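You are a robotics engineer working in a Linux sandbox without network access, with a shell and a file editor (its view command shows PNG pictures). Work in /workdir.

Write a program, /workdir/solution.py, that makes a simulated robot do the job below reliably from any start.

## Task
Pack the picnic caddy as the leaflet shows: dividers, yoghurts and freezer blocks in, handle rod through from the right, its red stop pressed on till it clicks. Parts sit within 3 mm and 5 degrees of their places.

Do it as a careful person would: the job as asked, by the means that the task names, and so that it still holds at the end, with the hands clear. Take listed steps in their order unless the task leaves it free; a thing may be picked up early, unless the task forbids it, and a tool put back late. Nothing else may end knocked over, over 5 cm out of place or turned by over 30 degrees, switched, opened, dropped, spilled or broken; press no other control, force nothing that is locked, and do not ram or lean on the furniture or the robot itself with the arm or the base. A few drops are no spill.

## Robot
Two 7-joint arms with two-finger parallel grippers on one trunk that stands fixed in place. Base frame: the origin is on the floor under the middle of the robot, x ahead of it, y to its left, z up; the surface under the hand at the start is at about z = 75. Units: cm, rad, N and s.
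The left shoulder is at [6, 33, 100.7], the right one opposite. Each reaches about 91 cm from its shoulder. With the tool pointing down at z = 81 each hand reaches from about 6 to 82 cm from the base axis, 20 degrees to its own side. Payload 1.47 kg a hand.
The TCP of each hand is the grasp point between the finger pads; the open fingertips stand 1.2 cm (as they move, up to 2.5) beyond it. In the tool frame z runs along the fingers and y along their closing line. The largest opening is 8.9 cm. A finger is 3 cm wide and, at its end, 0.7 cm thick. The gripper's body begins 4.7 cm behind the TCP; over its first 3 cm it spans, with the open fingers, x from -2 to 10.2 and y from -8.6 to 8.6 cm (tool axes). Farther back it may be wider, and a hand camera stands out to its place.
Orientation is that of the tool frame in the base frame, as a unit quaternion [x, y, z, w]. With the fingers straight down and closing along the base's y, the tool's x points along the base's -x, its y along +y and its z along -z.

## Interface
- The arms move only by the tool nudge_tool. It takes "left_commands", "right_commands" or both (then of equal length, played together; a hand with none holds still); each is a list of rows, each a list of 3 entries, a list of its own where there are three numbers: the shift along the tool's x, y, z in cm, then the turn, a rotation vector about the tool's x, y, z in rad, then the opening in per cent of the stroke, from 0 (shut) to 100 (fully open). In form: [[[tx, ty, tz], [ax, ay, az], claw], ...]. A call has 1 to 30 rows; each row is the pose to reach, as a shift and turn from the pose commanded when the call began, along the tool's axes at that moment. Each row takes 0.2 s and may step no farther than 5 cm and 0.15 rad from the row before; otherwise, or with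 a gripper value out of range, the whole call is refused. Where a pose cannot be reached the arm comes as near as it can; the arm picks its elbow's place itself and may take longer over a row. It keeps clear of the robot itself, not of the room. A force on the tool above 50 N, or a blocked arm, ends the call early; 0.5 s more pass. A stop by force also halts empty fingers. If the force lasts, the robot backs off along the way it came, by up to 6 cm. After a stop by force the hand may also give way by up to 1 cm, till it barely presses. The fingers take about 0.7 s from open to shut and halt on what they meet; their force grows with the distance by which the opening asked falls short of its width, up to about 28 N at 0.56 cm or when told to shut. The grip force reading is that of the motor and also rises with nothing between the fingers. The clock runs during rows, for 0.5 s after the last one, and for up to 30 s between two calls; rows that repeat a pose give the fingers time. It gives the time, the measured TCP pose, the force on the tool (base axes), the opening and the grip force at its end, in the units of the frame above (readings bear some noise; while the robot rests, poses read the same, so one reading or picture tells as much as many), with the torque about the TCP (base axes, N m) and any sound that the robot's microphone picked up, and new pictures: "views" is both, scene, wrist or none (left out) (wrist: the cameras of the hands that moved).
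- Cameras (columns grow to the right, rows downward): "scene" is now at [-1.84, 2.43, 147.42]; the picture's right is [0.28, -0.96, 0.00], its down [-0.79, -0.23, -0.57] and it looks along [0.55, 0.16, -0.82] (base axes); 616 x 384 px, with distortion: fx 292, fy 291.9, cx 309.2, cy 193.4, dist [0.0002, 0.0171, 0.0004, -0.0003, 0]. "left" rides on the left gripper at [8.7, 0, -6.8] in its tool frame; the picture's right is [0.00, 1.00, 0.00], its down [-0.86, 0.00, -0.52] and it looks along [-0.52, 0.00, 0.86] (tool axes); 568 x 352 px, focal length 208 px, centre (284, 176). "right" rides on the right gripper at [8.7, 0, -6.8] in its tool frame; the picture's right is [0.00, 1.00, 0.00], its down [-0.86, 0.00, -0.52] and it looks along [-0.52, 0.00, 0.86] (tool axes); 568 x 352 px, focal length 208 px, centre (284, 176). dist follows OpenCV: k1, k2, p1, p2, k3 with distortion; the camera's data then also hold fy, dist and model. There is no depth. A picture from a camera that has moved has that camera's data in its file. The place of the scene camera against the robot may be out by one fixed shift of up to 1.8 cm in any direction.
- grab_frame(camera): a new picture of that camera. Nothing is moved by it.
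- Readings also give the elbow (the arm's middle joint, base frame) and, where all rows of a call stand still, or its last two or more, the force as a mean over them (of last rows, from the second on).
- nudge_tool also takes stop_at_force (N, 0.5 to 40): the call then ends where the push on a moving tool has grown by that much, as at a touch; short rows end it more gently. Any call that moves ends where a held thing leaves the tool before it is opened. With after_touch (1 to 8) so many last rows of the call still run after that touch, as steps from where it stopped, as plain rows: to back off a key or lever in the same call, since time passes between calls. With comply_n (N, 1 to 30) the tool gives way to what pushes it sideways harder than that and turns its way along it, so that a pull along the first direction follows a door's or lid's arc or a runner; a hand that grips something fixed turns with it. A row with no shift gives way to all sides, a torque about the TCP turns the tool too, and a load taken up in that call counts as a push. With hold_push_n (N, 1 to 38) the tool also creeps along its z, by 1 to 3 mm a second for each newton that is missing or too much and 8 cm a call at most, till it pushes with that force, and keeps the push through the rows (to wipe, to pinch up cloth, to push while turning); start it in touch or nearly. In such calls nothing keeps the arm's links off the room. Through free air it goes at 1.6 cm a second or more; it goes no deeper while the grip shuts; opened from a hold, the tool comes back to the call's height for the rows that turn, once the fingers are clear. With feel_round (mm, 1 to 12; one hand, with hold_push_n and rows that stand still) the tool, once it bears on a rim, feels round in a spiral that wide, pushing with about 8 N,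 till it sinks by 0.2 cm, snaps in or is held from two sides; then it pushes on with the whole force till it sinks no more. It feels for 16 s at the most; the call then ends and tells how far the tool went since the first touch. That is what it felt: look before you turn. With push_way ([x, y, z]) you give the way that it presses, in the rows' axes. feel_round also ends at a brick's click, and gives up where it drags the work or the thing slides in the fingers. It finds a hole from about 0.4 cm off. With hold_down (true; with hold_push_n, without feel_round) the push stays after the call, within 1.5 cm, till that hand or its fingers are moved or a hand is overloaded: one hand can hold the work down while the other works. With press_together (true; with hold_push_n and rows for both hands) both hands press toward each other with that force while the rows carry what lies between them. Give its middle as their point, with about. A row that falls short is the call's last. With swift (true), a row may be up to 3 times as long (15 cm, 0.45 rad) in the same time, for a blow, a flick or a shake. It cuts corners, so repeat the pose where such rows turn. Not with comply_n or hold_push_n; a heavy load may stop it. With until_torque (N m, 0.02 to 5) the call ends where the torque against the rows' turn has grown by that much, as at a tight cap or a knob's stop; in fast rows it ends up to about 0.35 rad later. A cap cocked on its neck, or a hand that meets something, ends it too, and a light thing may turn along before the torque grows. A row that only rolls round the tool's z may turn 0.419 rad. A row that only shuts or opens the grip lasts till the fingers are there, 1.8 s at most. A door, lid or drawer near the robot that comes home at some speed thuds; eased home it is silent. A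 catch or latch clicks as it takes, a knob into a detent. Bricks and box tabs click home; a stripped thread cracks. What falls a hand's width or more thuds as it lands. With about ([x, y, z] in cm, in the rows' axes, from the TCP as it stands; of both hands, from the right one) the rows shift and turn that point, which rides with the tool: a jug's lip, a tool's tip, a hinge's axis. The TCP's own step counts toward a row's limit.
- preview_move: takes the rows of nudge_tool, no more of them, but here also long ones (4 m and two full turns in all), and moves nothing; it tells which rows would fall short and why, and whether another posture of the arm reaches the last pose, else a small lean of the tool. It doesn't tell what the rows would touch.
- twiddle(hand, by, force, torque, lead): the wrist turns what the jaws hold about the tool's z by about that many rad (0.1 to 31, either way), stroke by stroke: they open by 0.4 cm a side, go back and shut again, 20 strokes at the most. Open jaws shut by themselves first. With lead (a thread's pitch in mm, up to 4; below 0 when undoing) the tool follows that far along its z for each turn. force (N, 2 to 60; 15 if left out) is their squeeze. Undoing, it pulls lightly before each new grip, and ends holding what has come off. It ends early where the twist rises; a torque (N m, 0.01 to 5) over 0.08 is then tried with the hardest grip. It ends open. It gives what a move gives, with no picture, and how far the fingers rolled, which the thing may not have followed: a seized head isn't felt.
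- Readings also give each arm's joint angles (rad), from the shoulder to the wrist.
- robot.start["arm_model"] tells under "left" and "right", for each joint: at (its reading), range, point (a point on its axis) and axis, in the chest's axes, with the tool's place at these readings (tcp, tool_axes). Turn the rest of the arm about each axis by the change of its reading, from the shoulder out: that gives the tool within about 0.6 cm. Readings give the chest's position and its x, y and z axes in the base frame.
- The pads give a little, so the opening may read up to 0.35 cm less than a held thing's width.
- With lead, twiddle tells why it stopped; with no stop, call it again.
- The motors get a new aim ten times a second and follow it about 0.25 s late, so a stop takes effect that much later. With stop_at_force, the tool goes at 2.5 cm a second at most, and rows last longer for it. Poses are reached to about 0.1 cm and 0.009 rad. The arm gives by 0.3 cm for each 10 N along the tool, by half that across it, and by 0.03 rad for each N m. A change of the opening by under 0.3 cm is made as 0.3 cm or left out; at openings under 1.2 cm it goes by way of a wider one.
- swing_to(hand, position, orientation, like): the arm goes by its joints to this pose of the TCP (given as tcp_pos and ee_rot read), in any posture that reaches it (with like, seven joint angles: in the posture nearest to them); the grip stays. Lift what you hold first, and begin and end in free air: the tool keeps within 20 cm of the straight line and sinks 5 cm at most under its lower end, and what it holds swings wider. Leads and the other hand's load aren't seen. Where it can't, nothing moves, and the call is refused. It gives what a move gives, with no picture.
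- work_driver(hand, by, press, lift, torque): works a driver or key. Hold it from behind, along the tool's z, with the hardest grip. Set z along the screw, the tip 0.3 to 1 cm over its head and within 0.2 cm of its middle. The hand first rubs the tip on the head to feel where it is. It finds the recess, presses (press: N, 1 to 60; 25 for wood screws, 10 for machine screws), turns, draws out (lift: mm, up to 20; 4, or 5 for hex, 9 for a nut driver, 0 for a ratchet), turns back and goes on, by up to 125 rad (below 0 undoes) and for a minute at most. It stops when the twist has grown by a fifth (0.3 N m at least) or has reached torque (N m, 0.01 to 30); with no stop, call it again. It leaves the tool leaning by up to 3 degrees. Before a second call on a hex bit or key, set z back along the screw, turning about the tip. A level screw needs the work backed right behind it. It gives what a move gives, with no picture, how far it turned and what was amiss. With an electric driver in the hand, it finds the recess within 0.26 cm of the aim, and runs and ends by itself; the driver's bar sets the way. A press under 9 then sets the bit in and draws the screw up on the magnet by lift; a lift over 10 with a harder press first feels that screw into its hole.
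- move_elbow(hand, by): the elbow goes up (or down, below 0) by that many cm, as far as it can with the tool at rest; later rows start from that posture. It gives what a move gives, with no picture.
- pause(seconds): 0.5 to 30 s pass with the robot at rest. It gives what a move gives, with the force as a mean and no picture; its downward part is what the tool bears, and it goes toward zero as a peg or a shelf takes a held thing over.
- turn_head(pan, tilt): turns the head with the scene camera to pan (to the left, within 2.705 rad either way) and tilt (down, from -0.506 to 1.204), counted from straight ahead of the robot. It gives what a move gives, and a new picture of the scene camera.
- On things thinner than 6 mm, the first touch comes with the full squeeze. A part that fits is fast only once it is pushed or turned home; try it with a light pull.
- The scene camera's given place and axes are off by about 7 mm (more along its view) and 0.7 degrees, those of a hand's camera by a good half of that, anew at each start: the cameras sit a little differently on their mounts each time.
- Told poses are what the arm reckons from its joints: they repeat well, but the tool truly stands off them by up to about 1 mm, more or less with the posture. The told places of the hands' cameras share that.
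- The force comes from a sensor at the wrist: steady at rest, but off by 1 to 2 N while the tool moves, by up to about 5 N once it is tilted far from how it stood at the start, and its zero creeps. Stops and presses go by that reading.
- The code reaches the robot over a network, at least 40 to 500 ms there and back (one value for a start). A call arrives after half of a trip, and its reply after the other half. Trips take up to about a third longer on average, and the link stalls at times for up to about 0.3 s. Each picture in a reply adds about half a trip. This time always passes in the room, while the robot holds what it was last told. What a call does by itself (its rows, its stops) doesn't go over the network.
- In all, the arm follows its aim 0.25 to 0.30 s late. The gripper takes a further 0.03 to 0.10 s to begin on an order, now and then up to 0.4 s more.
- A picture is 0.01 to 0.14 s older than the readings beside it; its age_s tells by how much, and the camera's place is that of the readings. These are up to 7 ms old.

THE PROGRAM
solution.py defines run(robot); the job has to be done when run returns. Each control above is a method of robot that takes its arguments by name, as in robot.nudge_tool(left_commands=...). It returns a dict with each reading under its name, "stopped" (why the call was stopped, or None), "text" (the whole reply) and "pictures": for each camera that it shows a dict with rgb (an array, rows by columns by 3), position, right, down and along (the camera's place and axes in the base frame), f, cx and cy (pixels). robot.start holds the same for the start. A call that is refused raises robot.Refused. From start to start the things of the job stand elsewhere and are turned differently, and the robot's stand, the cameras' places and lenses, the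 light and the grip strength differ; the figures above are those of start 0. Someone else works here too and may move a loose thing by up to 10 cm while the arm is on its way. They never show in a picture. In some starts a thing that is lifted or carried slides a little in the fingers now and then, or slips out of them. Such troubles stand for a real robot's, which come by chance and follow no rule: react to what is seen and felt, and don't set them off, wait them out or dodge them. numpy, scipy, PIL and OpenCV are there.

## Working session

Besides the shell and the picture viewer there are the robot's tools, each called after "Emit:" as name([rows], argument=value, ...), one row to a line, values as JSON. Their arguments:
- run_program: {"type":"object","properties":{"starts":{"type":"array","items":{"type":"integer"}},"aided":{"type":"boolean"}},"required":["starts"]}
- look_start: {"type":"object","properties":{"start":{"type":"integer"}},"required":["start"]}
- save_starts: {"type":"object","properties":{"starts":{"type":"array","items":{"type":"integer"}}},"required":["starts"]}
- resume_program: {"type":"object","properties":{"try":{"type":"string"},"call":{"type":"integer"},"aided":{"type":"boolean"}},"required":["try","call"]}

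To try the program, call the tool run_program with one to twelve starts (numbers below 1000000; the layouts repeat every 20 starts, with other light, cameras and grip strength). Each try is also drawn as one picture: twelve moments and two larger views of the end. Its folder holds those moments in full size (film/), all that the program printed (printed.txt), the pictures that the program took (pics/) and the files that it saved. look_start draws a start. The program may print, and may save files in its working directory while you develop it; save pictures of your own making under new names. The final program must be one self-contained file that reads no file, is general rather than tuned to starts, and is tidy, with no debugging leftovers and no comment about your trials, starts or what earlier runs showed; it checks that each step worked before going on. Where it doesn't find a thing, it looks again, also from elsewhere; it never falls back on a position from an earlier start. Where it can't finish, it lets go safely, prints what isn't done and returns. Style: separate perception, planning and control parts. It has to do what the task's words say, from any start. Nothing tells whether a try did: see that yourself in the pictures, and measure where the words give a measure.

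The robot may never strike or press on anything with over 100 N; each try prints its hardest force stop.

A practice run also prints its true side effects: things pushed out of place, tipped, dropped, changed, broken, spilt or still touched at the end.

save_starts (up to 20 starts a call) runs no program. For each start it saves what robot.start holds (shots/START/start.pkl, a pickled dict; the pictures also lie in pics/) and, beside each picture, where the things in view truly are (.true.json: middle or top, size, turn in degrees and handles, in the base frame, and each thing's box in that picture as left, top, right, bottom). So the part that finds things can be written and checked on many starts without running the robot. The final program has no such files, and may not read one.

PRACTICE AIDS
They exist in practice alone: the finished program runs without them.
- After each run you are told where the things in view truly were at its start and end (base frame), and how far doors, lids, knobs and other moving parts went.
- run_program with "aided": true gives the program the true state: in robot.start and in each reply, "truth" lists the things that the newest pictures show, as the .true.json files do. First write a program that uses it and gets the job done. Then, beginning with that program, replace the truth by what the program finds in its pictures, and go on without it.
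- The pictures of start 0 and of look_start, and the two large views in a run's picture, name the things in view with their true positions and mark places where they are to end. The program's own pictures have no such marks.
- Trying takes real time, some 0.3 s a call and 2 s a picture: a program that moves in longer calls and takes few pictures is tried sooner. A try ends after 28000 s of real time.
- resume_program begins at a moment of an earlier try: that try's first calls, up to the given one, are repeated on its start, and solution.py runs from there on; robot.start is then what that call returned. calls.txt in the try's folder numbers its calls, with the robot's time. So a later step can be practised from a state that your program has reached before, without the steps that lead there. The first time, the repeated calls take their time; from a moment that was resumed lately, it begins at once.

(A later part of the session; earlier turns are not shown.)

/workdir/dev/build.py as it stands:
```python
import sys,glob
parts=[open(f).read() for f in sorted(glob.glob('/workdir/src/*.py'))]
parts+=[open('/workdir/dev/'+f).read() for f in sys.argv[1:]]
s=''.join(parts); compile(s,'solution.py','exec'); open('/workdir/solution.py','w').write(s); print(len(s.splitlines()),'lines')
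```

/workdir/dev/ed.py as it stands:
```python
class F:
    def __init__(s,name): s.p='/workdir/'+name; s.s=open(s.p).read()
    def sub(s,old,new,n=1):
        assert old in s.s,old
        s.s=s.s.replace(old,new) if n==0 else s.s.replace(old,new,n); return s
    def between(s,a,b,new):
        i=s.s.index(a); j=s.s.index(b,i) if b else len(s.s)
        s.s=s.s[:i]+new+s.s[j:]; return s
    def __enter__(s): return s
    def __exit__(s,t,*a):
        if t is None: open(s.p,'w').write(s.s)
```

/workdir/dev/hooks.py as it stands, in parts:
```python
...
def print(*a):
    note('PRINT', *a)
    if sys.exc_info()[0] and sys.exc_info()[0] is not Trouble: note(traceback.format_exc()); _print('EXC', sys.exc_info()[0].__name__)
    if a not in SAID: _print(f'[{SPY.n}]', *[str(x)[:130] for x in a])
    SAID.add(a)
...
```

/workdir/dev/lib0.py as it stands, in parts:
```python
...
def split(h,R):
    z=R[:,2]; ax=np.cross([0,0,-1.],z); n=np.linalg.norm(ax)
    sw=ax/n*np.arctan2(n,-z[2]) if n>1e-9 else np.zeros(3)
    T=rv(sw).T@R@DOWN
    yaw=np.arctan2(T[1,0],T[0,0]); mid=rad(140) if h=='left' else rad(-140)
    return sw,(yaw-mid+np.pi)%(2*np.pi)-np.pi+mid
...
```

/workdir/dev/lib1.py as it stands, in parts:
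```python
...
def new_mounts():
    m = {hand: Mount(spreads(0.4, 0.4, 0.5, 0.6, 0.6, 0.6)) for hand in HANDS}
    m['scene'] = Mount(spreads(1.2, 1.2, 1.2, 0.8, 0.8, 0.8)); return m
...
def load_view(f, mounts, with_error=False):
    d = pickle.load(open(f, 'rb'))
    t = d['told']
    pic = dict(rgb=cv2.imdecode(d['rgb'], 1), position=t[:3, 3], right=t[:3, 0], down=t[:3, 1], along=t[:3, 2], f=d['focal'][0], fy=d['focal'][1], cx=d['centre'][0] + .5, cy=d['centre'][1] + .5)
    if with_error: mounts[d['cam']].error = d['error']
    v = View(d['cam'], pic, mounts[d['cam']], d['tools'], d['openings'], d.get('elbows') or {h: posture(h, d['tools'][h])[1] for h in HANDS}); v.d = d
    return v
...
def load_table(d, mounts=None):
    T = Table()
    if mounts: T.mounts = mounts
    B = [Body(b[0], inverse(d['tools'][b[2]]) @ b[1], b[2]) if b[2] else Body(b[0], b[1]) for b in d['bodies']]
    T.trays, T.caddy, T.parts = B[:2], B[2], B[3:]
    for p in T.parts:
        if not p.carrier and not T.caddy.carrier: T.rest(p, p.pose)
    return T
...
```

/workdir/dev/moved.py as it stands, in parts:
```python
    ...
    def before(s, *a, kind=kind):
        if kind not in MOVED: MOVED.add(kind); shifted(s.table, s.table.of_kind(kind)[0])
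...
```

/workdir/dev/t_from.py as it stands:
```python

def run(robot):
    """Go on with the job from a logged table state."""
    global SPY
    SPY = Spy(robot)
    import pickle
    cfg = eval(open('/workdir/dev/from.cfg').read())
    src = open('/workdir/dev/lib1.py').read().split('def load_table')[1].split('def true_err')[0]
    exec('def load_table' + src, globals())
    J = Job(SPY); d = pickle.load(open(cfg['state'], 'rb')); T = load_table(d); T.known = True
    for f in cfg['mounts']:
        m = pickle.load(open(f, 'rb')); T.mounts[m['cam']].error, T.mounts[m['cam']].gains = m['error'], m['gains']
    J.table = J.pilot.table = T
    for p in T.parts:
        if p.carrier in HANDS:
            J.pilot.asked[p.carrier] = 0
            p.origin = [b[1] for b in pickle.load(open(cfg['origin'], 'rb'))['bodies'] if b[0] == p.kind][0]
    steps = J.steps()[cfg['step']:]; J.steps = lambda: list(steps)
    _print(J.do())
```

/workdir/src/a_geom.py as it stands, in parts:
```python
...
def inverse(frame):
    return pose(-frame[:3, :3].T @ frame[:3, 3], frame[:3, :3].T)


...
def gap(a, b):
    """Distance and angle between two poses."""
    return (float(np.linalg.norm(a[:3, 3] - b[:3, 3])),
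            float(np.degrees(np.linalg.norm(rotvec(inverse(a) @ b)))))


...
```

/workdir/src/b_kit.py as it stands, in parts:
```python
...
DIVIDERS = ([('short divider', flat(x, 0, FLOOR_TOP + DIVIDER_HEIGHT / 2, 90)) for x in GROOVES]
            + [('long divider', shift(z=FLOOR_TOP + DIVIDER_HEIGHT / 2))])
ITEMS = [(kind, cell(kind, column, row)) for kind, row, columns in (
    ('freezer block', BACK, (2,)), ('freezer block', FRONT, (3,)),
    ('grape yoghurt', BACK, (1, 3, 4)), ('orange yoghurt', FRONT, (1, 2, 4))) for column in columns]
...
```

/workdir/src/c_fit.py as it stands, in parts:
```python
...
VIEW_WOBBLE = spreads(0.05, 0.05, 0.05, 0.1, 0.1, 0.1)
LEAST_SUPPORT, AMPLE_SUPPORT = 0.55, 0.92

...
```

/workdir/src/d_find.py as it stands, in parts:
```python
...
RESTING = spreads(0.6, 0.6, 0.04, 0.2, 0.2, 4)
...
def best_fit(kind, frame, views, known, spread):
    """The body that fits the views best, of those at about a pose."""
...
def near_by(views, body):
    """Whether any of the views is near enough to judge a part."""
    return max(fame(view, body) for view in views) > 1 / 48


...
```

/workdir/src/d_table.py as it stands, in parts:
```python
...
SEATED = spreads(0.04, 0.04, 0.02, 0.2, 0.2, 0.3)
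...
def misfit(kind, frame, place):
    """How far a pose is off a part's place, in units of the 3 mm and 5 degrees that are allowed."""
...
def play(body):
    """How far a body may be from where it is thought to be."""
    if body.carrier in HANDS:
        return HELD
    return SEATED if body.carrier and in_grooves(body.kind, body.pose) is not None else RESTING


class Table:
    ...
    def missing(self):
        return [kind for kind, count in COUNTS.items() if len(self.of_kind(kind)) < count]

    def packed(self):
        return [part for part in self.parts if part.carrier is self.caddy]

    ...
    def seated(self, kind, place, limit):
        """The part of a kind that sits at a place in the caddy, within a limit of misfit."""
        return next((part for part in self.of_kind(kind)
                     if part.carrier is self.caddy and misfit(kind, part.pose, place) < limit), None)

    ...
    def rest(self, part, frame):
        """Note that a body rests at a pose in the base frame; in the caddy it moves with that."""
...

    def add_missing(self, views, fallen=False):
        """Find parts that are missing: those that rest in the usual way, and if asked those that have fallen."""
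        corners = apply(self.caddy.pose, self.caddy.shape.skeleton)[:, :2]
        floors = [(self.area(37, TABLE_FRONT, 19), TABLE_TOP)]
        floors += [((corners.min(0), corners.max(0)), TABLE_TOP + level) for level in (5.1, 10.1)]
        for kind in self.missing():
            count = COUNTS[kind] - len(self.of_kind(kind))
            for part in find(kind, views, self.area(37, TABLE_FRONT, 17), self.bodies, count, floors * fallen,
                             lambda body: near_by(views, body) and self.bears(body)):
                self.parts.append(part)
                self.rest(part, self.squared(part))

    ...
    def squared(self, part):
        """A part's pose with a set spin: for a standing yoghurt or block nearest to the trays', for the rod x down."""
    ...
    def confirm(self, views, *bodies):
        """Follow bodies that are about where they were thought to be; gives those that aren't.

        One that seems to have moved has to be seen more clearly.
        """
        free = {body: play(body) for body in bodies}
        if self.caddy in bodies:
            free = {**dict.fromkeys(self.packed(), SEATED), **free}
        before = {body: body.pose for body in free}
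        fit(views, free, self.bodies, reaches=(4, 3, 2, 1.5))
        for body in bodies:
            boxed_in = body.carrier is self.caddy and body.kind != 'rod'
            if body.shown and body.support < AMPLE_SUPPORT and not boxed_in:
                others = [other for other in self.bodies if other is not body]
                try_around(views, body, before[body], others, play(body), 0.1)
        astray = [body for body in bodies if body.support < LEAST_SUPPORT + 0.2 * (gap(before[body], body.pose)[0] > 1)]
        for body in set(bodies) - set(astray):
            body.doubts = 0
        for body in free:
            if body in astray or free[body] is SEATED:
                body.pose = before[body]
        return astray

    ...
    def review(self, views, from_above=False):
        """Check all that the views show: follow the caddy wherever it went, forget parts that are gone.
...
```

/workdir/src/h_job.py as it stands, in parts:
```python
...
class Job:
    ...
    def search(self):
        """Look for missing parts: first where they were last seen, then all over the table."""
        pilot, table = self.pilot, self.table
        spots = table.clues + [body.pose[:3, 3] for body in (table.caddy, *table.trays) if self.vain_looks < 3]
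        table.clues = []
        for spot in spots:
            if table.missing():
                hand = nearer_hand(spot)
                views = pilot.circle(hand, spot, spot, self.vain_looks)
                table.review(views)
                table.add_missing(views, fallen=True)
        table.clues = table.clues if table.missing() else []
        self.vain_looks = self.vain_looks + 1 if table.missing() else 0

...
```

```bash
cd /workdir && export OMP_NUM_THREADS=1 OPENBLAS_NUM_THREADS=1 && python - <<'EOF'
import glob, re, numpy as np
rows = []
for f in sorted(glob.glob('runs/0[23][0-9]_start*/notes.txt')):
    if not re.search(r'runs/(027|028|032|038)', f): continue
    for ln in open(f):
        if ' see ' in ln:
            for m in re.finditer(r'\| (\w+ (?:yoghurt|block)) s([\d.]+)(\??) d([\d.]+)/([\d.]+) err\[(.*?)\]', ln):
                if not m[3]: rows.append((float(m[2]), f[5:18], ln.split()[0], ln.split()[3], m[1], m[4], m[6]))
for r in sorted(rows)[:22]: print(*r)
EOF
cat src/g_pilot.py
```

```text
0.29 028_start124/ 406 r orange yoghurt 0.00  0.37 -6.83 -1.75
0.3 027_start114/ 458 l+l+l+l freezer block 0.00 0.05 0.   0.1 
0.33 027_start114/ 474 l+l+l+l freezer block 0.00  0.1  -0.02  0.1 
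0.37 027_start114/ 458 l+l+l+l freezer block 0.00  0.11 -0.01  0.07
0.4 027_start100/ 446 l+l+l+l freezer block 0.00  0.02 -0.17  0.09
0.4 028_start124/ 261 l+l+l+l orange yoghurt 0.00 -0.01  0.01  0.04
0.4 028_start124/ 261 l+l+l+l orange yoghurt 0.00 -0.02 -0.03  0.05
0.43 028_start122/ 279 r orange yoghurt 0.00  0.19 -4.71 -2.09
0.45 028_start124/ 410 s+l+r orange yoghurt 0.00 -0.03 -2.61 -2.3 
0.46 027_start114/ 504 l+l+l+l freezer block 0.00 0.43 0.08 0.85
0.47 028_start122/ 298 l orange yoghurt 0.00 -18.01   7.82  -2.62
0.54 028_start124/ 392 s+l+r orange yoghurt 0.00 -18.83  33.01  -2.47
0.63 028_start124/ 382 l orange yoghurt 2.30 -19.99  43.83  -0.14
0.64 032_start142/ 249 l grape yoghurt 0.15 -0.11  0.07  0.06
0.66 027_start114/ 496 s+l+r freezer block 0.69 0.41 0.16 0.9 
0.68 032_start152/ 224 r freezer block 0.07 0.01 0.01 0.07
0.69 038_start282/ 290 r grape yoghurt 0.14 -0.03  0.03  0.06
0.7 028_start122/ 356 l grape yoghurt 0.09 -0.    0.06  0.09
0.72 032_start152/ 275 r grape yoghurt 0.12 0.03 0.09 0.03
0.73 027_start111/ 214 l freezer block 0.08 -0.04  0.06  0.14
0.73 032_start152/ 259 r grape yoghurt 0.02 -0.    0.07  0.05
0.74 028_start122/ 374 r grape yoghurt 0.07  0.04 -0.    0.08


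# ======================================================================================
# Control: moving over the table, looking and handling
# ======================================================================================

class Pilot(Arms):
    """Moves the hands and what they hold over the table, and keeps the table's state up to date."""

    def __init__(self, robot, table):
        super().__init__(robot)
        self.table = table

    def view(self, camera, pictures):
        return View(camera, pictures[camera], self.table.mounts[camera], self.tools, self.openings, self.elbows)

    def look(self, *cameras):
        return [self.view(camera, self.robot.grab_frame(camera=camera)['pictures']) for camera in cameras]

    def glance(self, pan):
        """Turn the head, and look down at the table."""
        self.note(self.robot.turn_head(pan=pan, tilt=0.96))
        return self.look('scene')

    def extent(self, hand):
        return extent(hand, self.tools, self.openings[hand], self.table.bodies)

    def above(self, hand, goal):
        """The lowest pose over a goal that is clear of everything."""
        return Skyline(self.table.obstacles()).over(goal, self.extent(hand))

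    def rise(self, hand):
        goal = self.above(hand, self.tools[hand])
        if gap(goal, self.tools[hand])[0] > 0.3:
            self.go(hand, goal)

    def nearness(self, hand, tool):
        """The cost of a pose for how little room it leaves the other arm."""
        return max(0.0, 5 - gap_between(limbs(hand, tool, self.openings[hand]), self.limbs(OTHER[hand]))) / 3

    def crowded(self, hand, poses):
        """Whether a path would bring the arm too near the other one."""
        gaps = [gap_between(limbs(hand, frame, self.openings[hand]), self.limbs(OTHER[hand]))
                for frame in [self.tools[hand], *poses]]
        return min(gaps) < min(0.5, gaps[0] - 0.3)

    def route(self, hand, goal):
        """The straightest path to a spot over a pose that keeps clear of the other arm, if there is any.

        If the arm reaches high enough, it also clears a caddy that has been moved since it was last seen.
        """
        table, start, points = self.table, self.tools[hand], self.extent(hand)
        away = unit(((start + goal) / 2 - self.tools[OTHER[hand]])[:3, 3] * [1, 1, 0])
        for leeway in ([Body('leeway', table.caddy.pose)], []):
            skyline = Skyline(table.obstacles() + leeway)
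            top = skyline.over(goal, points)
            for bulge in (0, 5, 10) if table.held_by(OTHER[hand]) else (0,):
                poses = flight(start, top, self.turning(hand, goal), points, skyline, bulge * away)
                reached = not leeway or max(stretch(hand, frame) for frame in poses) < LONGEST_STRETCH
                if reached and not self.crowded(hand, poses + line(top, goal, 3)):
                    return poses
            if reached:
                break
        return None

    def cross(self, hand, goal, make_way):
        """Go to a spot over a pose; the other hand makes way if it is free."""
        poses = self.route(hand, goal)
        for aside in (0, 9, 18):
            if not poses and make_way and not self.table.held_by(OTHER[hand]):
                self.park(OTHER[hand], aside, False)
                poses = self.route(hand, goal)
        if not poses:
            raise Trouble('the arms are in each other\'s way')
        self.travel(hand, poses)
        self.check_hold(hand)

    def fly(self, hand, goal, make_way=True):
        """Go to a pose over the top of everything."""
        if self.wound_up(hand):
            self.cross(hand, parking_pose(self.table, hand, 0), make_way)
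            self.unwind(hand)
        self.cross(hand, goal, make_way)
        self.land(hand, goal)
        self.check_hold(hand)

    def park(self, hand, aside=0, make_way=True):
        """Bring a hand up and out to its own side, or by so much farther."""
        goal = parking_pose(self.table, hand, aside)
        if ((goal - self.tools[hand])[:3, 3] * [-(aside > 0), SIDES[hand], 1]).max() > 3:
            self.fly(hand, goal, make_way)

    def watch(self, hand, eye, target):
        """Bring a hand's camera to an eye point and aim it at a target, both in the caddy's frame."""
        options = [(cost + effort(hand, tool, 0) + self.nearness(hand, tool), tool)
                   for cost, tool in outlooks(*apply(self.table.caddy.pose, [eye, target]))]
        tool = cheapest(options, lambda tool: 0 if self.route(hand, tool) else 0.5)[1]
        if gap(self.tools[hand], tool)[0] > 1.5:
            self.fly(hand, tool)

    def circle(self, hand, first, last, variation=0):
        """Four views in four directions, from over a line of spots; variations look from higher up and askew."""
        stations = list(zip((50, 140, 230, 310), (12, 0, 12, 0), np.linspace(first, last, 4)))
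        views = []
        for roll, pitch, (x, y, _) in stations[::1 if self.state[f'{hand}_joint angles'][6] < 0 else -1]:
            spot = (max(x, 42), y, TABLE_TOP + 24 + 6 * (variation % 2))
            yaw = bearing(hand, spot) + SIDES[hand] * (roll + 15 * (variation % 3) * np.sign(180 - roll))
            self.fly(hand, self.above(hand, within_reach(hand, pointing(spot, yaw, pitch))))
            views += self.look(hand)
        return views

    def check_hold(self, hand):
        part = self.table.held_by(hand)
        if part and not self.holds(hand):
            raise Trouble(f'the {part.kind} slipped out of the {hand} hand')

    def squeeze(self, hand, kind, expected):
        """Grip a part, a yoghurt no harder than it needs; tells whether it is there with about that width."""
        for opening in (expected - np.array([0.33, 0.63, 0.93]) if 'yoghurt' in kind else [0]):
            if self.grip(hand, opening) - opening > 0.17:
                return -0.6 < self.openings[hand] - expected < 0.4
        return False

    def close_on(self, way, out):
        """With the hand open before a part: go round it, from the given side, and grip it.

        Where the fingertips have to go low, they feel for the floor first.
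        """
        hand, part, grip, opening = way
        goal, expected = part.at(self.tools) @ grip, width(part.kind, grip)
        self.go(hand, moved(goal, (overreach(way, self.tools, out) + 0.7) * out))
        growth = fingertip(expected) - fingertip(opening)
        low = apply(goal, fingertip(expected) * Z)[2] < floor_under(goal, self.table.trays) + 0.25
        if self.feel(hand, moved(goal, -(growth + 0.5) * low * out), *((4, 0.1) if low else (7, 0.4))):
            if (self.tools[hand] - goal)[:3, 3] @ out > 0.35:
                raise Trouble(f'the fingers met something on their way to the {part.kind}')
            self.go(hand, moved(self.tools[hand], (growth + 0.08) * out))
        if not self.squeeze(hand, part.kind, expected):
            self.grip(hand, opening)
            raise Trouble(f'the {part.kind} is not between the fingers')
        frame = inverse(self.tools[hand]) @ part.at(self.tools)
        part.pose, part.carrier = moved(frame, -(frame @ grip)[1, 3] * Y), hand

    def pick(self, way, lift=2.5):
        hand, part, grip, opening = way
        out = upward(part.at() @ grip)
        self.rise(hand)
        self.grip(hand, opening)
        self.fly(hand, moved(part.at() @ grip, (overreach(way, self.tools, out) + 1.8) * out))
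        self.table.track(self.look(hand), *filter(None, [part.carrier, part]))
        part.origin = part.at()
        try:
            self.close_on(way, out)
        except Trouble:
            part.doubts += 1
            self.table.failed_grips.append(part.origin @ grip)
            raise
        self.go(hand, moved(self.tools[hand], lift * Z), 0.8)
        self.check_hold(hand)

    def take_over(self, part, hand, grip, distance=1.3):
        """Take a part that the other hand holds, after a look from a distance; that hand lets go and draws back."""
        giver, way = part.carrier, Way(hand, part, grip, width(part.kind, grip) + 1.9)
        goal = part.at(self.tools) @ grip
        self.grip(hand, way.opening)
        self.fly(hand, goal @ shift(z=-overreach(way, self.tools, -goal[:3, 2]) - distance))
        self.table.track(self.look(*HANDS), part)
        self.close_on(way, -goal[:3, 2])
        self.grip(giver, self.openings[giver] + 1.9)
        self.go(giver, self.tools[giver] @ shift(z=-4 if part.kind == 'rod' else -6))

    def let_go(self, part, opening=None, away=None):
        hand, grip = part.carrier, inverse(part.pose)
        way = Way(hand, part, grip, opening or release_opening(part.kind, grip))
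        self.table.rest(part, part.at(self.tools))
        self.grip(hand, way.opening)
        self.go(hand, moved(self.tools[hand], (overreach(way, self.tools, Z) + 1.8) * Z if away is None else away), 1.0)

    def holding(self, part, place):
        """The tool pose that has a held part at a pose in the caddy's frame."""
        return self.table.caddy.pose @ place @ inverse(part.pose)

    def located(self, part):
        return inverse(self.table.caddy.pose) @ part.at(self.tools)

    def align(self, part, place, across, tolerance, tries):
        """Bring a held part to a pose in the caddy's frame by eye, minding two of the caddy's axes."""
        corners = box(*zip(part.shape.low, part.shape.high))
        self.raise_elbow(part.carrier)
        for _ in range(tries):
            self.table.track(self.look(*HANDS), self.table.caddy, part)
            error = np.abs(apply(self.located(part), corners) - apply(place, corners))
            if error[:, across].max() < tolerance and error.max() < 0.3:
                return
            self.go(part.carrier, self.holding(part, place), 1.0)

    def set_down(self, part, frame):
        """Lower a held part onto whatever bears it at a pose in the base frame."""
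        hand, goal = part.carrier, frame @ inverse(part.pose)
        self.go(hand, moved(goal, (self.tools[hand][2, 3] - goal[2, 3]) * Z), 1.0)
        early = self.tools[hand][2, 3] > goal[2, 3] + 1.3 and self.feel(hand, moved(goal, 1.0 * Z), 5, 0.5)
        if not early:
            self.feel(hand, moved(goal, -1.0 * Z), 4, 0.12)
        if self.tools[hand][2, 3] - goal[2, 3] > 2.0:
            raise Trouble(f'the {part.kind} met something on its way down')
        part.pose = inverse(self.tools[hand]) @ frame

    def put_down(self, part, frame):
        """Carry a held part to a pose; one that is in doubt may have swung down in the fingers, and goes high."""
        hand, sag = part.carrier, 0.0
        if part.doubts:
            sag = 0.8 * np.abs(apply(part.pose, part.shape.skeleton)[:, 0]).max()
            self.go(hand, raised(hand, self.tools[hand], sag))
        self.fly(hand, raised(hand, self.above(hand, frame @ inverse(part.pose)), sag))
        self.set_down(part, frame)
        self.let_go(part)
```

```bash
cd /workdir && export OMP_NUM_THREADS=1 OPENBLAS_NUM_THREADS=1 && python - <<'EOF'
import sys; sys.path.insert(0, 'dev')
from ed import F
with F('src/c_fit.py') as f:
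    f.sub("LEAST_SUPPORT, AMPLE_SUPPORT = 0.55, 0.92", "LEAST_SUPPORT, CLEAR_SUPPORT, AMPLE_SUPPORT = 0.55, 0.75, 0.92")
with F('src/d_table.py') as f:
    f.sub("""            if body.shown and body.support < AMPLE_SUPPORT and not boxed_in:
""", """            if body.shown and play(body) is not SEATED and body.support < (CLEAR_SUPPORT if boxed_in else AMPLE_SUPPORT):
""".replace("if body.shown and play(body) is not SEATED and body.support < (CLEAR_SUPPORT if boxed_in else AMPLE_SUPPORT):",
 "enough = CLEAR_SUPPORT if boxed_in else AMPLE_SUPPORT\n            if body.shown and body.support < enough and free[body] is not SEATED:"))
    f.sub("""        astray = [body for body in bodies if body.support < LEAST_SUPPORT + 0.2 * (gap(before[body], body.pose)[0] > 1)]
""", """        astray = [body for body in bodies
                  if body.support < (CLEAR_SUPPORT if gap(before[body], body.pose)[0] > 1 else LEAST_SUPPORT)]
""")
    f.sub("""    def add_missing(self, views, fallen=False):
""", """    def add_packed(self, views):
        \"\"\"Find missing parts that are in their places in the caddy.\"\"\"
        for kind, place in DIVIDERS + ITEMS:
            if kind in self.missing() and not self.seated(kind, place, 4):
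                part = best_fit(kind, self.caddy.pose @ place, views, self.bodies, RESTING)
                there = misfit(kind, inverse(self.caddy.pose) @ part.pose, place) < 4
                if there and part.shown and part.support > CLEAR_SUPPORT and near_by(views, part):
                    self.parts.append(part)
                    self.rest(part, self.squared(part))

    def add_missing(self, views, fallen=False):
""")
with F('src/h_job.py') as f:
    f.sub("""                table.review(views)
                table.add_missing(views, fallen=True)
""", """                table.review(views)
                table.add_packed(views)
                table.add_missing(views, fallen=True)
""")
EOF
cat > dev/k21.py <<'EOF'
# add_packed: true hits and phantoms, on logged views of the caddy
exec(open('/workdir/dev/lib1.py').read())
import re
hits, ghosts = {}, {}
for R in sorted(glob.glob('/workdir/runs/038_start*/') + glob.glob('/workdir/runs/032_start1[45]*/')):
    fs = sorted(int(f[-8:-4]) for f in glob.glob(R + 'v*.pkl'))
    lines = [ln.split() for ln in open(R + 'notes.txt') if ' see ' in ln]
    circ = [int(l[0]) for l in lines if l[3] in ('l+l+l+l', 'r+r+r+r')]
    if not circ: continue
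    ns = [n for n in fs if n <= circ[-1]][-4:]
    M = new_mounts(); V = [load_view(R + 'v%04d.pkl' % n, M, True) for n in ns]
    for v in V: v.mount.gains = v.d['gains']
    T = load_table(V[0].d, M)
    if len(T.packed()) < 12: continue
    out = []
    for kind, place in DIVIDERS + ITEMS:
        p = T.seated(kind, place, 4); rest = [b for b in T.bodies if b is not p]
        b = best_fit(kind, T.caddy.pose @ place, V, rest, RESTING)
        out.append(f"{b.support:.2f}{'' if b.shown else '?'}")
    print(R[-13:], 'real', *out)
EOF
python dev/k21.py
```

```text
032_start142/ real 0.83 0.83 0.88 0.83 0.89 0.92 0.79 0.79 0.83 0.98 0.95 0.96
032_start144/ real 0.94 0.94 0.93 0.83 0.95 0.96 0.86 0.87 0.90 0.96 0.97 0.97
032_start148/ real 0.93 0.81 0.86 0.30 0.98 0.92 0.83 0.89 0.90 0.96 0.92 0.98
032_start150/ real 0.83 0.84 0.72 0.84 0.96 0.98 0.87 0.88 0.93 0.97 0.99 0.95
032_start152/ real 0.89 0.74 0.88 0.76 0.96 0.97 0.89 0.92 0.94 0.97 0.96 0.98
032_start153/ real 0.89 0.75 0.81 0.80 0.96 0.96 0.83 0.81 0.88 0.92 0.96 0.96
032_start155/ real 0.71 0.83 0.79 0.77 0.92 0.90 0.90 0.75 0.81 0.96 0.96 0.95
032_start159/ real 0.81 0.63 0.69 0.78 0.94 0.93 0.89 0.89 0.92 0.95 0.98 0.99
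038_start157/ real 0.88 0.73 0.83 0.87 0.96 0.96 0.86 0.89 0.91 0.97 0.96 0.94
038_start200/ real 0.75 0.84 0.79 0.26 0.87 0.83 0.81 0.81 0.86 0.94 0.92 0.89
038_start208/ real 0.80 0.71 0.90 0.81 0.94 0.96 0.82 0.85 0.89 0.96 0.93 0.93
038_start216/ real 0.89 0.80 0.87 0.85 0.98 0.95 0.93 0.92 0.88 0.98 0.96 0.96
038_start266/ real 0.62 0.74 0.78 0.73 0.94 0.90 0.82 0.80 0.81 0.92 0.92 0.95
038_start272/ real 0.91 0.73 1.00? 0.00? 0.35 0.81 0.38 0.69 0.76 0.90 0.85 1.00
038_start276/ real 0.94 0.86 0.90 0.88 0.98 0.93 0.93 0.86 0.89 0.98 0.99 0.95
038_start282/ real 0.86 0.70 0.82 0.84 0.92 0.90 0.82 0.80 0.83 0.94 0.97 0.97
```

```bash
cd /workdir && export OMP_NUM_THREADS=1 OPENBLAS_NUM_THREADS=1 && cat > dev/k22.py <<'EOF'
# phantoms in empty places
exec(open('/workdir/dev/lib1.py').read())
worst = []
for R in sorted(glob.glob('/workdir/runs/038_start*/')):
    fs = sorted(int(f[-8:-4]) for f in glob.glob(R + 'v*.pkl'))
    lines = [ln.split() for ln in open(R + 'notes.txt') if ' see ' in ln and ('yoghurt s' in ln or 'block s' in ln or 'divider s' in ln) and 'caddy s' in ln]
    for l in lines[::2]:
        k = l[3].count('+') + 1
        ns = [n for n in fs if n <= int(l[0])][-k:]
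        M = new_mounts(); V = [load_view(R + 'v%04d.pkl' % n, M, True) for n in ns]
        for v in V: v.mount.gains = v.d['gains']
        T = load_table(V[0].d, M)
        for kind, place in DIVIDERS + ITEMS:
            if not T.seated(kind, place, 4):
                b = best_fit(kind, T.caddy.pose @ place, V, T.bodies, RESTING)
                if b.shown and misfit(kind, inverse(T.caddy.pose) @ b.pose, place) < 4: worst.append((round(b.support, 2), round(b.tint, 2), kind, R[-9:], l[0], l[3]))
print(len(worst)); [print(w) for w in sorted(worst)[::-1][:12]]
EOF
timeout 500 python dev/k22.py
```

```text
227
(0.68, 0.93, 'orange yoghurt', 'start276/', '261', 'r')
(0.66, 0.95, 'orange yoghurt', 'start266/', '230', 'r')
(0.6, 0.61, 'orange yoghurt', 'start157/', '347', 'r')
(0.6, 0.46, 'long divider', 'start282/', '134', 'l+r')
(0.58, 0.87, 'orange yoghurt', 'start276/', '173', 'l+r')
(0.58, 0.6, 'orange yoghurt', 'start216/', '253', 'r')
(0.56, 0.81, 'orange yoghurt', 'start157/', '263', 'r')
(0.56, 0.69, 'orange yoghurt', 'start282/', '253', 'l')
(0.56, 0.36, 'long divider', 'start272/', '126', 'l+r')
(0.54, 0.38, 'long divider', 'start276/', '173', 'l+r')
(0.53, 0.78, 'orange yoghurt', 'start276/', '173', 'l+r')
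(0.51, 0.73, 'orange yoghurt', 'start276/', '173', 'l+r')
```

```bash
cd /workdir && awk 'length>120 {print FILENAME": "FNR}' src/*.py; python dev/build.py hooks.py t_from.py && tail -3 solution.py
```

```text
2662 lines
            p.origin = [b[1] for b in pickle.load(open(cfg['origin'], 'rb'))['bodies'] if b[0] == p.kind][0]
    steps = J.steps()[cfg['step']:]; J.steps = lambda: list(steps)
    _print(J.do())
```

Emit:
resume_program(try="038_start272", call=342, aided=true)

```text
start 272: the program ran to its end; ended at 1230 s after 212 calls; force stops 0; side effects: none; picture: runs/040_start272/film.png
truly, at the start (base frame, cm): wooden picnic caddy middle [55.0, 8.4, 82.8], turned -103.0 degrees; short divider middle [46.9, 46.0, 77.8], turned -90.0 degrees; short divider middle [46.9, 31.2, 77.8], turned -90.0 degrees; short divider middle [41.9, 46.0, 77.8], turned -90.0 degrees; long divider middle [51.7, 38.6, 77.8], turned -90.0 degrees; handle rod middle [36.5, 38.6, 77.0], turned -74.0 degrees; sealed grape yoghurt middle [47.3, -13.8, 80.3], turned -88.0 degrees; sealed grape yoghurt middle [47.6, -21.4, 80.3], turned -88.0 degrees; sealed grape yoghurt middle [47.8, -29.0, 80.3], turned -88.0 degrees; blue freezer block middle [48.1, -36.6, 80.2], turned -88.0 degrees; sealed orange yoghurt middle [38.1, -14.1, 80.3], turned -88.0 degrees; sealed orange yoghurt middle [38.4, -21.7, 80.3], turned -88.0 degrees; sealed orange yoghurt middle [38.6, -29.3, 80.3], turned -88.0 degrees; blue freezer block middle [38.9, -36.9, 80.2], turned -88.0 degrees; red end stop middle [41.5, 31.2, 76.3], turned -90.0 degrees; right caddy tray middle [43.1, -25.3, 75.6], turned -88.0 degrees
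truly, at the end (base frame, cm): wooden picnic caddy middle [51.7, 8.4, 82.8], turned -90.0 degrees; short divider middle [51.7, 14.2, 78.1], turned 0.0 degrees; short divider middle [51.8, 2.8, 78.1], turned -180.0 degrees; short divider middle [51.8, 8.5, 78.1], turned 0.0 degrees; long divider middle [51.8, 8.5, 78.1], turned -90.0 degrees; handle rod middle [51.7, 8.3, 88.9], turned -180.0 degrees; sealed grape yoghurt middle [54.6, 17.1, 80.6], turned -91.0 degrees; sealed grape yoghurt middle [54.6, 5.6, 80.6], turned -91.0 degrees; sealed grape yoghurt middle [54.6, 0.0, 80.6], turned -90.0 degrees; blue freezer block middle [48.9, 5.7, 80.5], turned -89.0 degrees; sealed orange yoghurt middle [48.9, 16.9, 80.6], turned -94.0 degrees; sealed orange yoghurt middle [48.9, 11.4, 80.6], turned -91.0 degrees; sealed orange yoghurt middle [49.0, 0.1, 80.6], turned -67.0 degrees; blue freezer block middle [54.6, 11.3, 80.5], turned -90.0 degrees; red end stop middle [51.6, 21.5, 88.9], turned 0.0 degrees; left caddy tray middle [43.6, 38.7, 75.9], turned -90.0 degrees
[5] thread the rod: the rod is not where it was
[]
```

```bash
cd /workdir && grep -v "feel\|both" runs/040_start272/notes.txt | cut -c1-200 | sed -n '10,75p'; grep "l+l+l+l\|r+r+r+r" runs/040_start272/notes.txt | tail -1
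```

```text
25 778   see l+l+l+l | stop s0.91 d0.05/0.0 err[-0.02 -0.05  0.01] tilt 0
25 778   plan rod 0.61 left [36.33 38.15 77.06] tool z [ 0. -0. -1.] grip [-1.35  0.   -4.5 ] yaw -90 open 3.05 0.0s
32 814   see l | rod s0.96 d0.05/0.1 err[-0.07  0.01  0.05] tilt 90
35 819   grip left rod asked 0 got 1.35 28.2
42 832   see l+r | rod@l s0.94 d0.05/0.5 err[-0.06  0.02  0.01] tilt 90
45 838   grip right rod asked 0 got 1.35 27.7
57 862   see l+l+l+l | caddy s0.94 d0.04/0.1 err[-0.06  0.07  0.08] tilt 0
57 862   see l+l+l+l | orange yoghurt s0.94 d0.01/0.0 err[ 0.05 -0.    0.05] tilt 0 | orange yoghurt s0.98 d0.03/0.0 err[0.03 0.08 0.05] tilt 0 | orange yoghurt s0.97 d0.62/0.0 err[-0.01  0.05  0.07] 
63 880   foot ro r 0.042 0.027 tcp 0.039 -0.002
63 880   rest rod  [ 43.03 -25.57  76.35] [ 0.04 -1.   -0.01] 0.94
75 904   see l+l+l+l | caddy s0.96 d0.01/0.0 err[-0.06  0.07  0.07] tilt 0
75 904   see l+l+l+l | orange yoghurt s0.96 d0.01/0.0 err[ 0.04 -0.    0.05] tilt 0 | orange yoghurt s0.96 d0.01/0.0 err[0.03 0.07 0.04] tilt 0 | orange yoghurt s0.96 d0.02/0.0 err[-0.    0.07  0.07] 
81 950   see r | caddy s0.93 d0.07/0.1 err[-0.01  0.02  0.07] tilt 0 | orange yoghurt s0.88 d0.06/0.0 err[0.01 0.01 0.07] tilt 0
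84 956   grip right orange yoghurt asked 4.32 got 4.67 17.1
87 960   foot or r 0.023 0.08 tcp 0.028 0.061
87 960   rest orange yoghurt in caddy [ 8.52 -2.84  5.6 ] [ 0. -0.  1.] 0.88
90 964   see r | caddy s0.85 d0.07/0.3 err[0.05 0.04 0.06] tilt 0 | orange yoghurt s0.93 d0.17/0.0 err[ 0.03 -0.05  0.01] tilt 0
100 992   see l+l+l+l | caddy s0.94 d0.08/0.1 err[0.02 0.11 0.07] tilt 0
100 992   see l+l+l+l | orange yoghurt s0.94 d0.01/0.0 err[0.   0.02 0.05] tilt 0 | orange yoghurt s0.98 d0.00/0.0 err[0.06 0.09 0.04] tilt 0 | orange yoghurt s0.98 d0.04/0.0 err[0.01 0.05 0.06] tilt 
100 992   plan rod 1.06 right [ 43.03 -25.57  76.35] tool z [ 0.    0.01 -1.  ] grip [-2.   0.   5.5] yaw 92 open 3.05 0.1s
108 1014   see r | rod s0.76 d0.06/0.1 err[-0.02  0.01  0.05] tilt 91
111 1019   grip right rod asked 0 got 1.35 27.6
118 1033   see l+r | caddy s1.00 d0.06/0.1 err[-0.02  0.15  0.06] tilt 0 | rod@r s0.93 d0.10/1.4 err[-0.06 -0.06 -0.04] tilt 91
121 1036   see l+r | caddy s0.99 d0.04/0.1 err[-0.01  0.12  0.06] tilt 0 | rod@r s0.94 d0.01/0.1 err[-0.08  0.03 -0.03] tilt 90
124 1042   see l+r | caddy s0.99 d0.11/0.1 err[0.1  0.15 0.05] tilt 0 | rod@r s0.95 d0.12/0.2 err[-0.1   0.03  0.09] tilt 90
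135 1067   see l+r | rod@r s0.89 d0.05/0.7 err[-0.07 -0.05  0.08] tilt 89
138 1073   grip left rod asked 0 got 1.35 27.9
146 1090   see l+r | caddy s0.98 d0.06/0.2 err[-0.01  0.08  0.06] tilt 0 | rod@l s0.92 d0.10/0.4 err[-0.03 -0.01  0.  ] tilt 89
149 1094   see l+r | caddy s0.98 d0.04/0.1 err[-0.03  0.06  0.05] tilt 0 | rod@l s0.95 d0.09/0.2 err[-0.01 -0.12  0.07] tilt 90
150 1100   rest rod in caddy [ 0.13 -0.01 14.01] [ 1. -0.  0.] 0.95
154 1103   see l+r | caddy s0.98 d0.02/0.0 err[-0.02  0.05  0.04] tilt 0 | rod s0.93 d0.08/0.0 err[-0.05 -0.05  0.07] tilt 90
154 1103 STEP press the stop on
154 1103   plan stop 0.4 left [41.38 31.39 76.33] tool z [ 0.45  0.54 -0.71] grip [-0.48 -0.57  2.4 ] yaw -130 open 4.0 0.1s
159 1117   see l | stop s1.00 d0.19/0.0 err[-0.09 -0.09  0.02] tilt 0
162 1122   grip left stop asked 0 got 2.27 28.1
169 1136   see l+r | caddy s0.97 d0.06/0.1 err[-0.08  0.06  0.04] tilt 0 | stop@l s0.91 d0.06/0.1 err[-0.07 -0.    0.03] tilt 90
172 1138   see l+r | caddy s0.97 d0.01/0.1 err[-0.07  0.07  0.03] tilt 0 | stop@l s0.88 d0.01/0.3 err[-0.04  0.    0.06] tilt 90
180 1161   see l+r | caddy s0.99 d0.02/0.1 err[-0.05  0.08  0.05] tilt 0 | stop@l s0.87 d0.04/0.4 err[-0.08  0.05  0.07] tilt 90
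183 1163   see l+r | caddy s0.99 d0.01/0.0 err[-0.06  0.08  0.06] tilt 0 | stop@l s0.91 d0.02/0.2 err[-0.01  0.1   0.11] tilt 91
184 1169   rest stop in caddy [-13.1    0.01  13.98] [-1. -0.  0.] 0.91
199 1196    ! nudge_tool heard: snap | heard: snap
200 1198 STEP check the result
210 1221   see l+l+l+l | caddy s0.96 d0.09/0.2 err[0.02 0.12 0.05] tilt 0
210 1221   see l+l+l+l | orange yoghurt s0.93 d0.01/0.0 err[-0.01  0.02  0.04] tilt 0 | orange yoghurt s0.97 d0.01/0.0 err[0.01 0.09 0.02] tilt 0 | orange yoghurt s0.96 d0.01/0.0 err[-0.04  0.06  0.05
210 1221   see l+l+l+l | orange yoghurt s0.93 d0.01/0.0 err[-0.01  0.02  0.04] tilt 0 | orange yoghurt s0.97 d0.01/0.0 err[0.01 0.09 0.02] tilt 0 | orange yoghurt s0.96 d0.01/0.0 err[-0.04  0.06  0.05] tilt 0 | grape yoghurt s0.93 d0.02/0.0 err[-0.03  0.13  0.07] tilt 0 | grape yoghurt s0.90 d0.01/0.0 err[-0.09  0.01  0.07] tilt 0 | grape yoghurt s0.85 d0.02/0.0 err[-0.01  0.15  0.05] tilt 0 | freezer block s0.94 d0.01/0.3 err[-0.01  0.08  0.09] tilt 0 | freezer block s0.90 d0.02/0.4 err[0.05 0.07 0.08] tilt 0 | stop s0.94 d0.25/0.4 err[0.03 0.   0.11] tilt 90 | rod s0.97 d0.10/0.2 err[0.04 0.04 0.12] tilt 90
```

View /workdir/runs/040_start272/film.png

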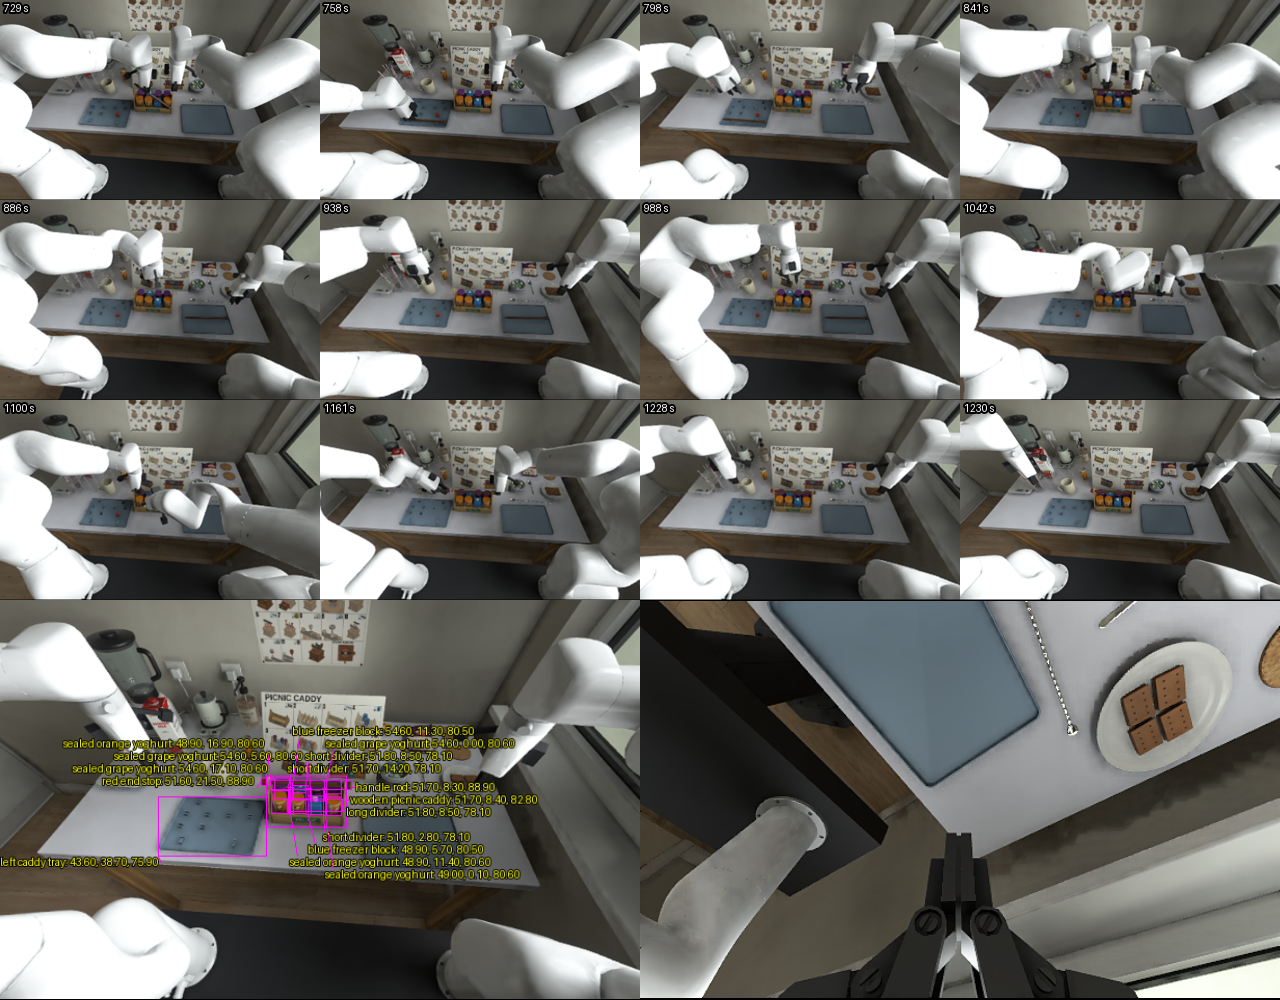

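```bash
cd /workdir && cp -r src old/src_040 && export OMP_NUM_THREADS=1 OPENBLAS_NUM_THREADS=1 && cat dev/allmock.sh && (bash dev/allmock.sh > /tmp/allmock.txt 2>&1 &) ; ls runs/040_start272 | grep -v '^[ov]0'; cat src/a_geom.py | head -60; cat src/f_arms.py
```

```text
export OMP_NUM_THREADS=1 OPENBLAS_NUM_THREADS=1
cd /workdir; python dev/mock.py 0 1 2 3 4 5 6 7 8 9 > /tmp/mock_a.txt 2>&1 & python dev/mock.py 10 11 12 13 14 15 16 17 18 19 > /tmp/mock_b.txt 2>&1; wait; cat /tmp/mock_a.txt /tmp/mock_b.txt
calls.txt
film
film.png
log.txt
notes.txt
pics
printed.txt
solution.py
"""Packs the picnic caddy: dividers, freezer blocks, yoghurts, the handle rod and its stop.

Perception finds things by colour and fits their known shapes to the edges in the pictures.
Planning chooses hands, grips and paths. Control moves the arms by eye and by feel.
The job, at the end of the file, takes the leaflet's steps in order and checks each one.

Lengths are in cm and angles in degrees, unless a name or a docstring says otherwise.
A pose is a 4 x 4 matrix.
"""

from collections import namedtuple
from functools import lru_cache, partial
from itertools import product

import cv2
import numpy as np
from scipy.linalg import block_diag
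from scipy.ndimage import maximum_filter
from scipy.spatial import ConvexHull
from scipy.spatial.transform import Rotation

# ======================================================================================
# Geometry
# ======================================================================================

X, Y, Z = np.eye(3)


class Trouble(Exception):
    """A step did not work out."""


def unit(v):
    v = np.asarray(v, float)
    return v / np.maximum(np.linalg.norm(v, axis=-1, keepdims=True), 1e-12)


def rotation(vector):
    return Rotation.from_rotvec(np.array(vector, float)).as_matrix()


def rotvec(matrix):
    return Rotation.from_matrix(matrix[:3, :3]).as_rotvec()


def pose(position=(0, 0, 0), matrix=np.eye(3)):
    result = np.eye(4)
    result[:3, :3], result[:3, 3] = matrix[:3, :3], position
    return result


def shift(x=0.0, y=0.0, z=0.0):
    return pose((x, y, z))


def turn(axis, degrees):
    return pose(matrix=rotation(np.radians(degrees) * np.asarray(axis, float)))


def flat(x, y, z, yaw):


# ======================================================================================
# Control: the arms
# ======================================================================================

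class Arms:
    """Moves the hands to poses in the base frame and keeps the latest readings."""

    def __init__(self, robot):
        self.robot, self.state = robot, robot.start
        self.asked = self.openings
        self.clicked = False

    @property
    def tools(self):
        return {hand: pose(self.state[f'{hand}_tcp_pos'], Rotation.from_quat(self.state[f'{hand}_ee_rot']).as_matrix())
                for hand in HANDS}

    @property
    def openings(self):
        return {hand: float(self.state[f'{hand}_opening']) for hand in HANDS}

    @property
    def elbows(self):
        return {hand: np.array(self.state[f'{hand}_elbow'], float) for hand in HANDS}

    def note(self, reply):
        self.state = reply
        self.clicked |= any(word in str(reply.get('heard')) for word in ('snap', 'click'))
        return reply['stopped']

    def rows(self, hand, steps):
        claw = float(np.clip(100 * self.asked[hand] / FULL_OPENING, 0, 100))
        return {f'{hand}_commands': [[step[:3, 3].tolist(), rotvec(step).tolist(), claw] for step in steps]}

    def send(self, hand, steps, **options):
        """One call, with poses relative to the commanded one; tells why it was stopped, if so."""
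        return self.note(self.robot.nudge_tool(**self.rows(hand, steps), **options))

    def advance_both(self, way):
        """Shift both hands by this much along their own x axes, away from their cameras."""
        steps = [shift(x=-part) for part in np.linspace(0, way, 4 + int(abs(way) / 0.3))[1:]]
        return self.note(self.robot.nudge_tool(**self.rows('left', steps), **self.rows('right', steps)))

    def follow(self, hand, poses, **options):
        origin = self.tools[hand]
        poses = line(origin, poses[0], 4.5)[:-1] + poses
        while poses:
            count = 1
            while count < min(30, len(poses)) and gap(origin, poses[count])[1] < 165:
                count += 1
            stopped = self.send(hand, [inverse(origin) @ frame for frame in poses[:count]], **options)
            if stopped:
                return stopped
            origin, poses = poses[count - 1], poses[count:]
        return None

    def go(self, hand, goal, step=2.0):
        """Move in a straight line through free air."""
        self.arrive(hand, goal, self.follow(hand, line(self.tools[hand], goal, step) + [goal]))

    def land(self, hand, goal):
        """Go down to a pose, ready to stop at anything that has been put in the way."""
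        if np.greater(gap(self.tools[hand], goal), (0.3, 1)).any():
            self.arrive(hand, goal, self.follow(hand, line(self.tools[hand], goal, 1.0) + [goal], stop_at_force=10))

    def arrive(self, hand, goal, stopped, slack=1):
        distance, angle = gap(self.tools[hand], goal)
        if stopped or distance > slack or angle > 4 * slack:
            raise Trouble(f'the {hand} hand fell short by {distance:.1f} cm ({stopped or "out of reach"})')

    def feel(self, hand, goal, force, step=0.15):
        """Move in a straight line till the push has grown by the force; tells whether it did."""
        held = self.holds(hand)
        stopped = self.follow(hand, line(self.tools[hand], goal, step), stop_at_force=force)
        if held and not self.holds(hand) or stopped and 'force' not in stopped:
            raise Trouble(f'the {hand} hand was stopped ({stopped})')
        return bool(stopped)

    def holds(self, hand):
        return self.openings[hand] - self.asked[hand] > 0.12

    def grip(self, hand, opening):
        """Ask for an opening; gives the one that the fingers came to."""
        self.asked[hand] = opening
        self.send(hand, [np.eye(4)] * 2)
        return self.openings[hand]

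    def force(self, hand):
        return np.array(self.state[f'{hand}_wrist_force'], float)

    def turning(self, hand, goal):
        """Roughly the change of yaw toward a pose that keeps the last joint within its range."""
        return SIDES[hand] * (posture(hand, goal)[2] - np.degrees(self.state[f'{hand}_joint angles'][6]))

    def limbs(self, hand):
        return limbs(hand, self.tools[hand], self.openings[hand], self.elbows[hand])

    def raise_elbow(self, hand):
        """The elbow strays as the hand moves and turns; bring it back on top, away from the room."""
        wanted, elbow = posture(hand, self.tools[hand])[1], self.elbows[hand]
        if np.linalg.norm(elbow - wanted) > 10 and elbow[2] < wanted[2] - 1:
            self.note(self.robot.move_elbow(hand=hand, by=float(wanted[2] - elbow[2] + 1)))

    def wound_up(self, hand):
        """Whether the shoulder has turned nearly to its end, as it may when the elbow passes over it."""
        return abs(self.state[f'{hand}_joint angles'][0]) > (2.8 if self.holds(hand) else 2.3)

    def unwind(self, hand):
        """Turn the shoulder back, with the hand in open air."""
        position, orientation, angles = (self.state[f'{hand}_{key}'] for key in ('tcp_pos', 'ee_rot', 'joint angles'))
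        like = [-float(np.radians(bearing(hand, position))), 0.0, 0.0, *angles[3:]]
        self.note(self.robot.swing_to(hand=hand, position=position, orientation=orientation, like=like))

    def travel(self, hand, poses):
        """Follow a long path through free air, minding the elbow on the way."""
        while poses:
            start = self.tools[hand]
            count = next((i for i, frame in enumerate(poses[:-6]) if gap(start, frame)[1] > 95), len(poses))
            self.arrive(hand, poses[count - 1], self.follow(hand, poses[:count]), 3)
            self.raise_elbow(hand)
            poses = poses[count:]
```

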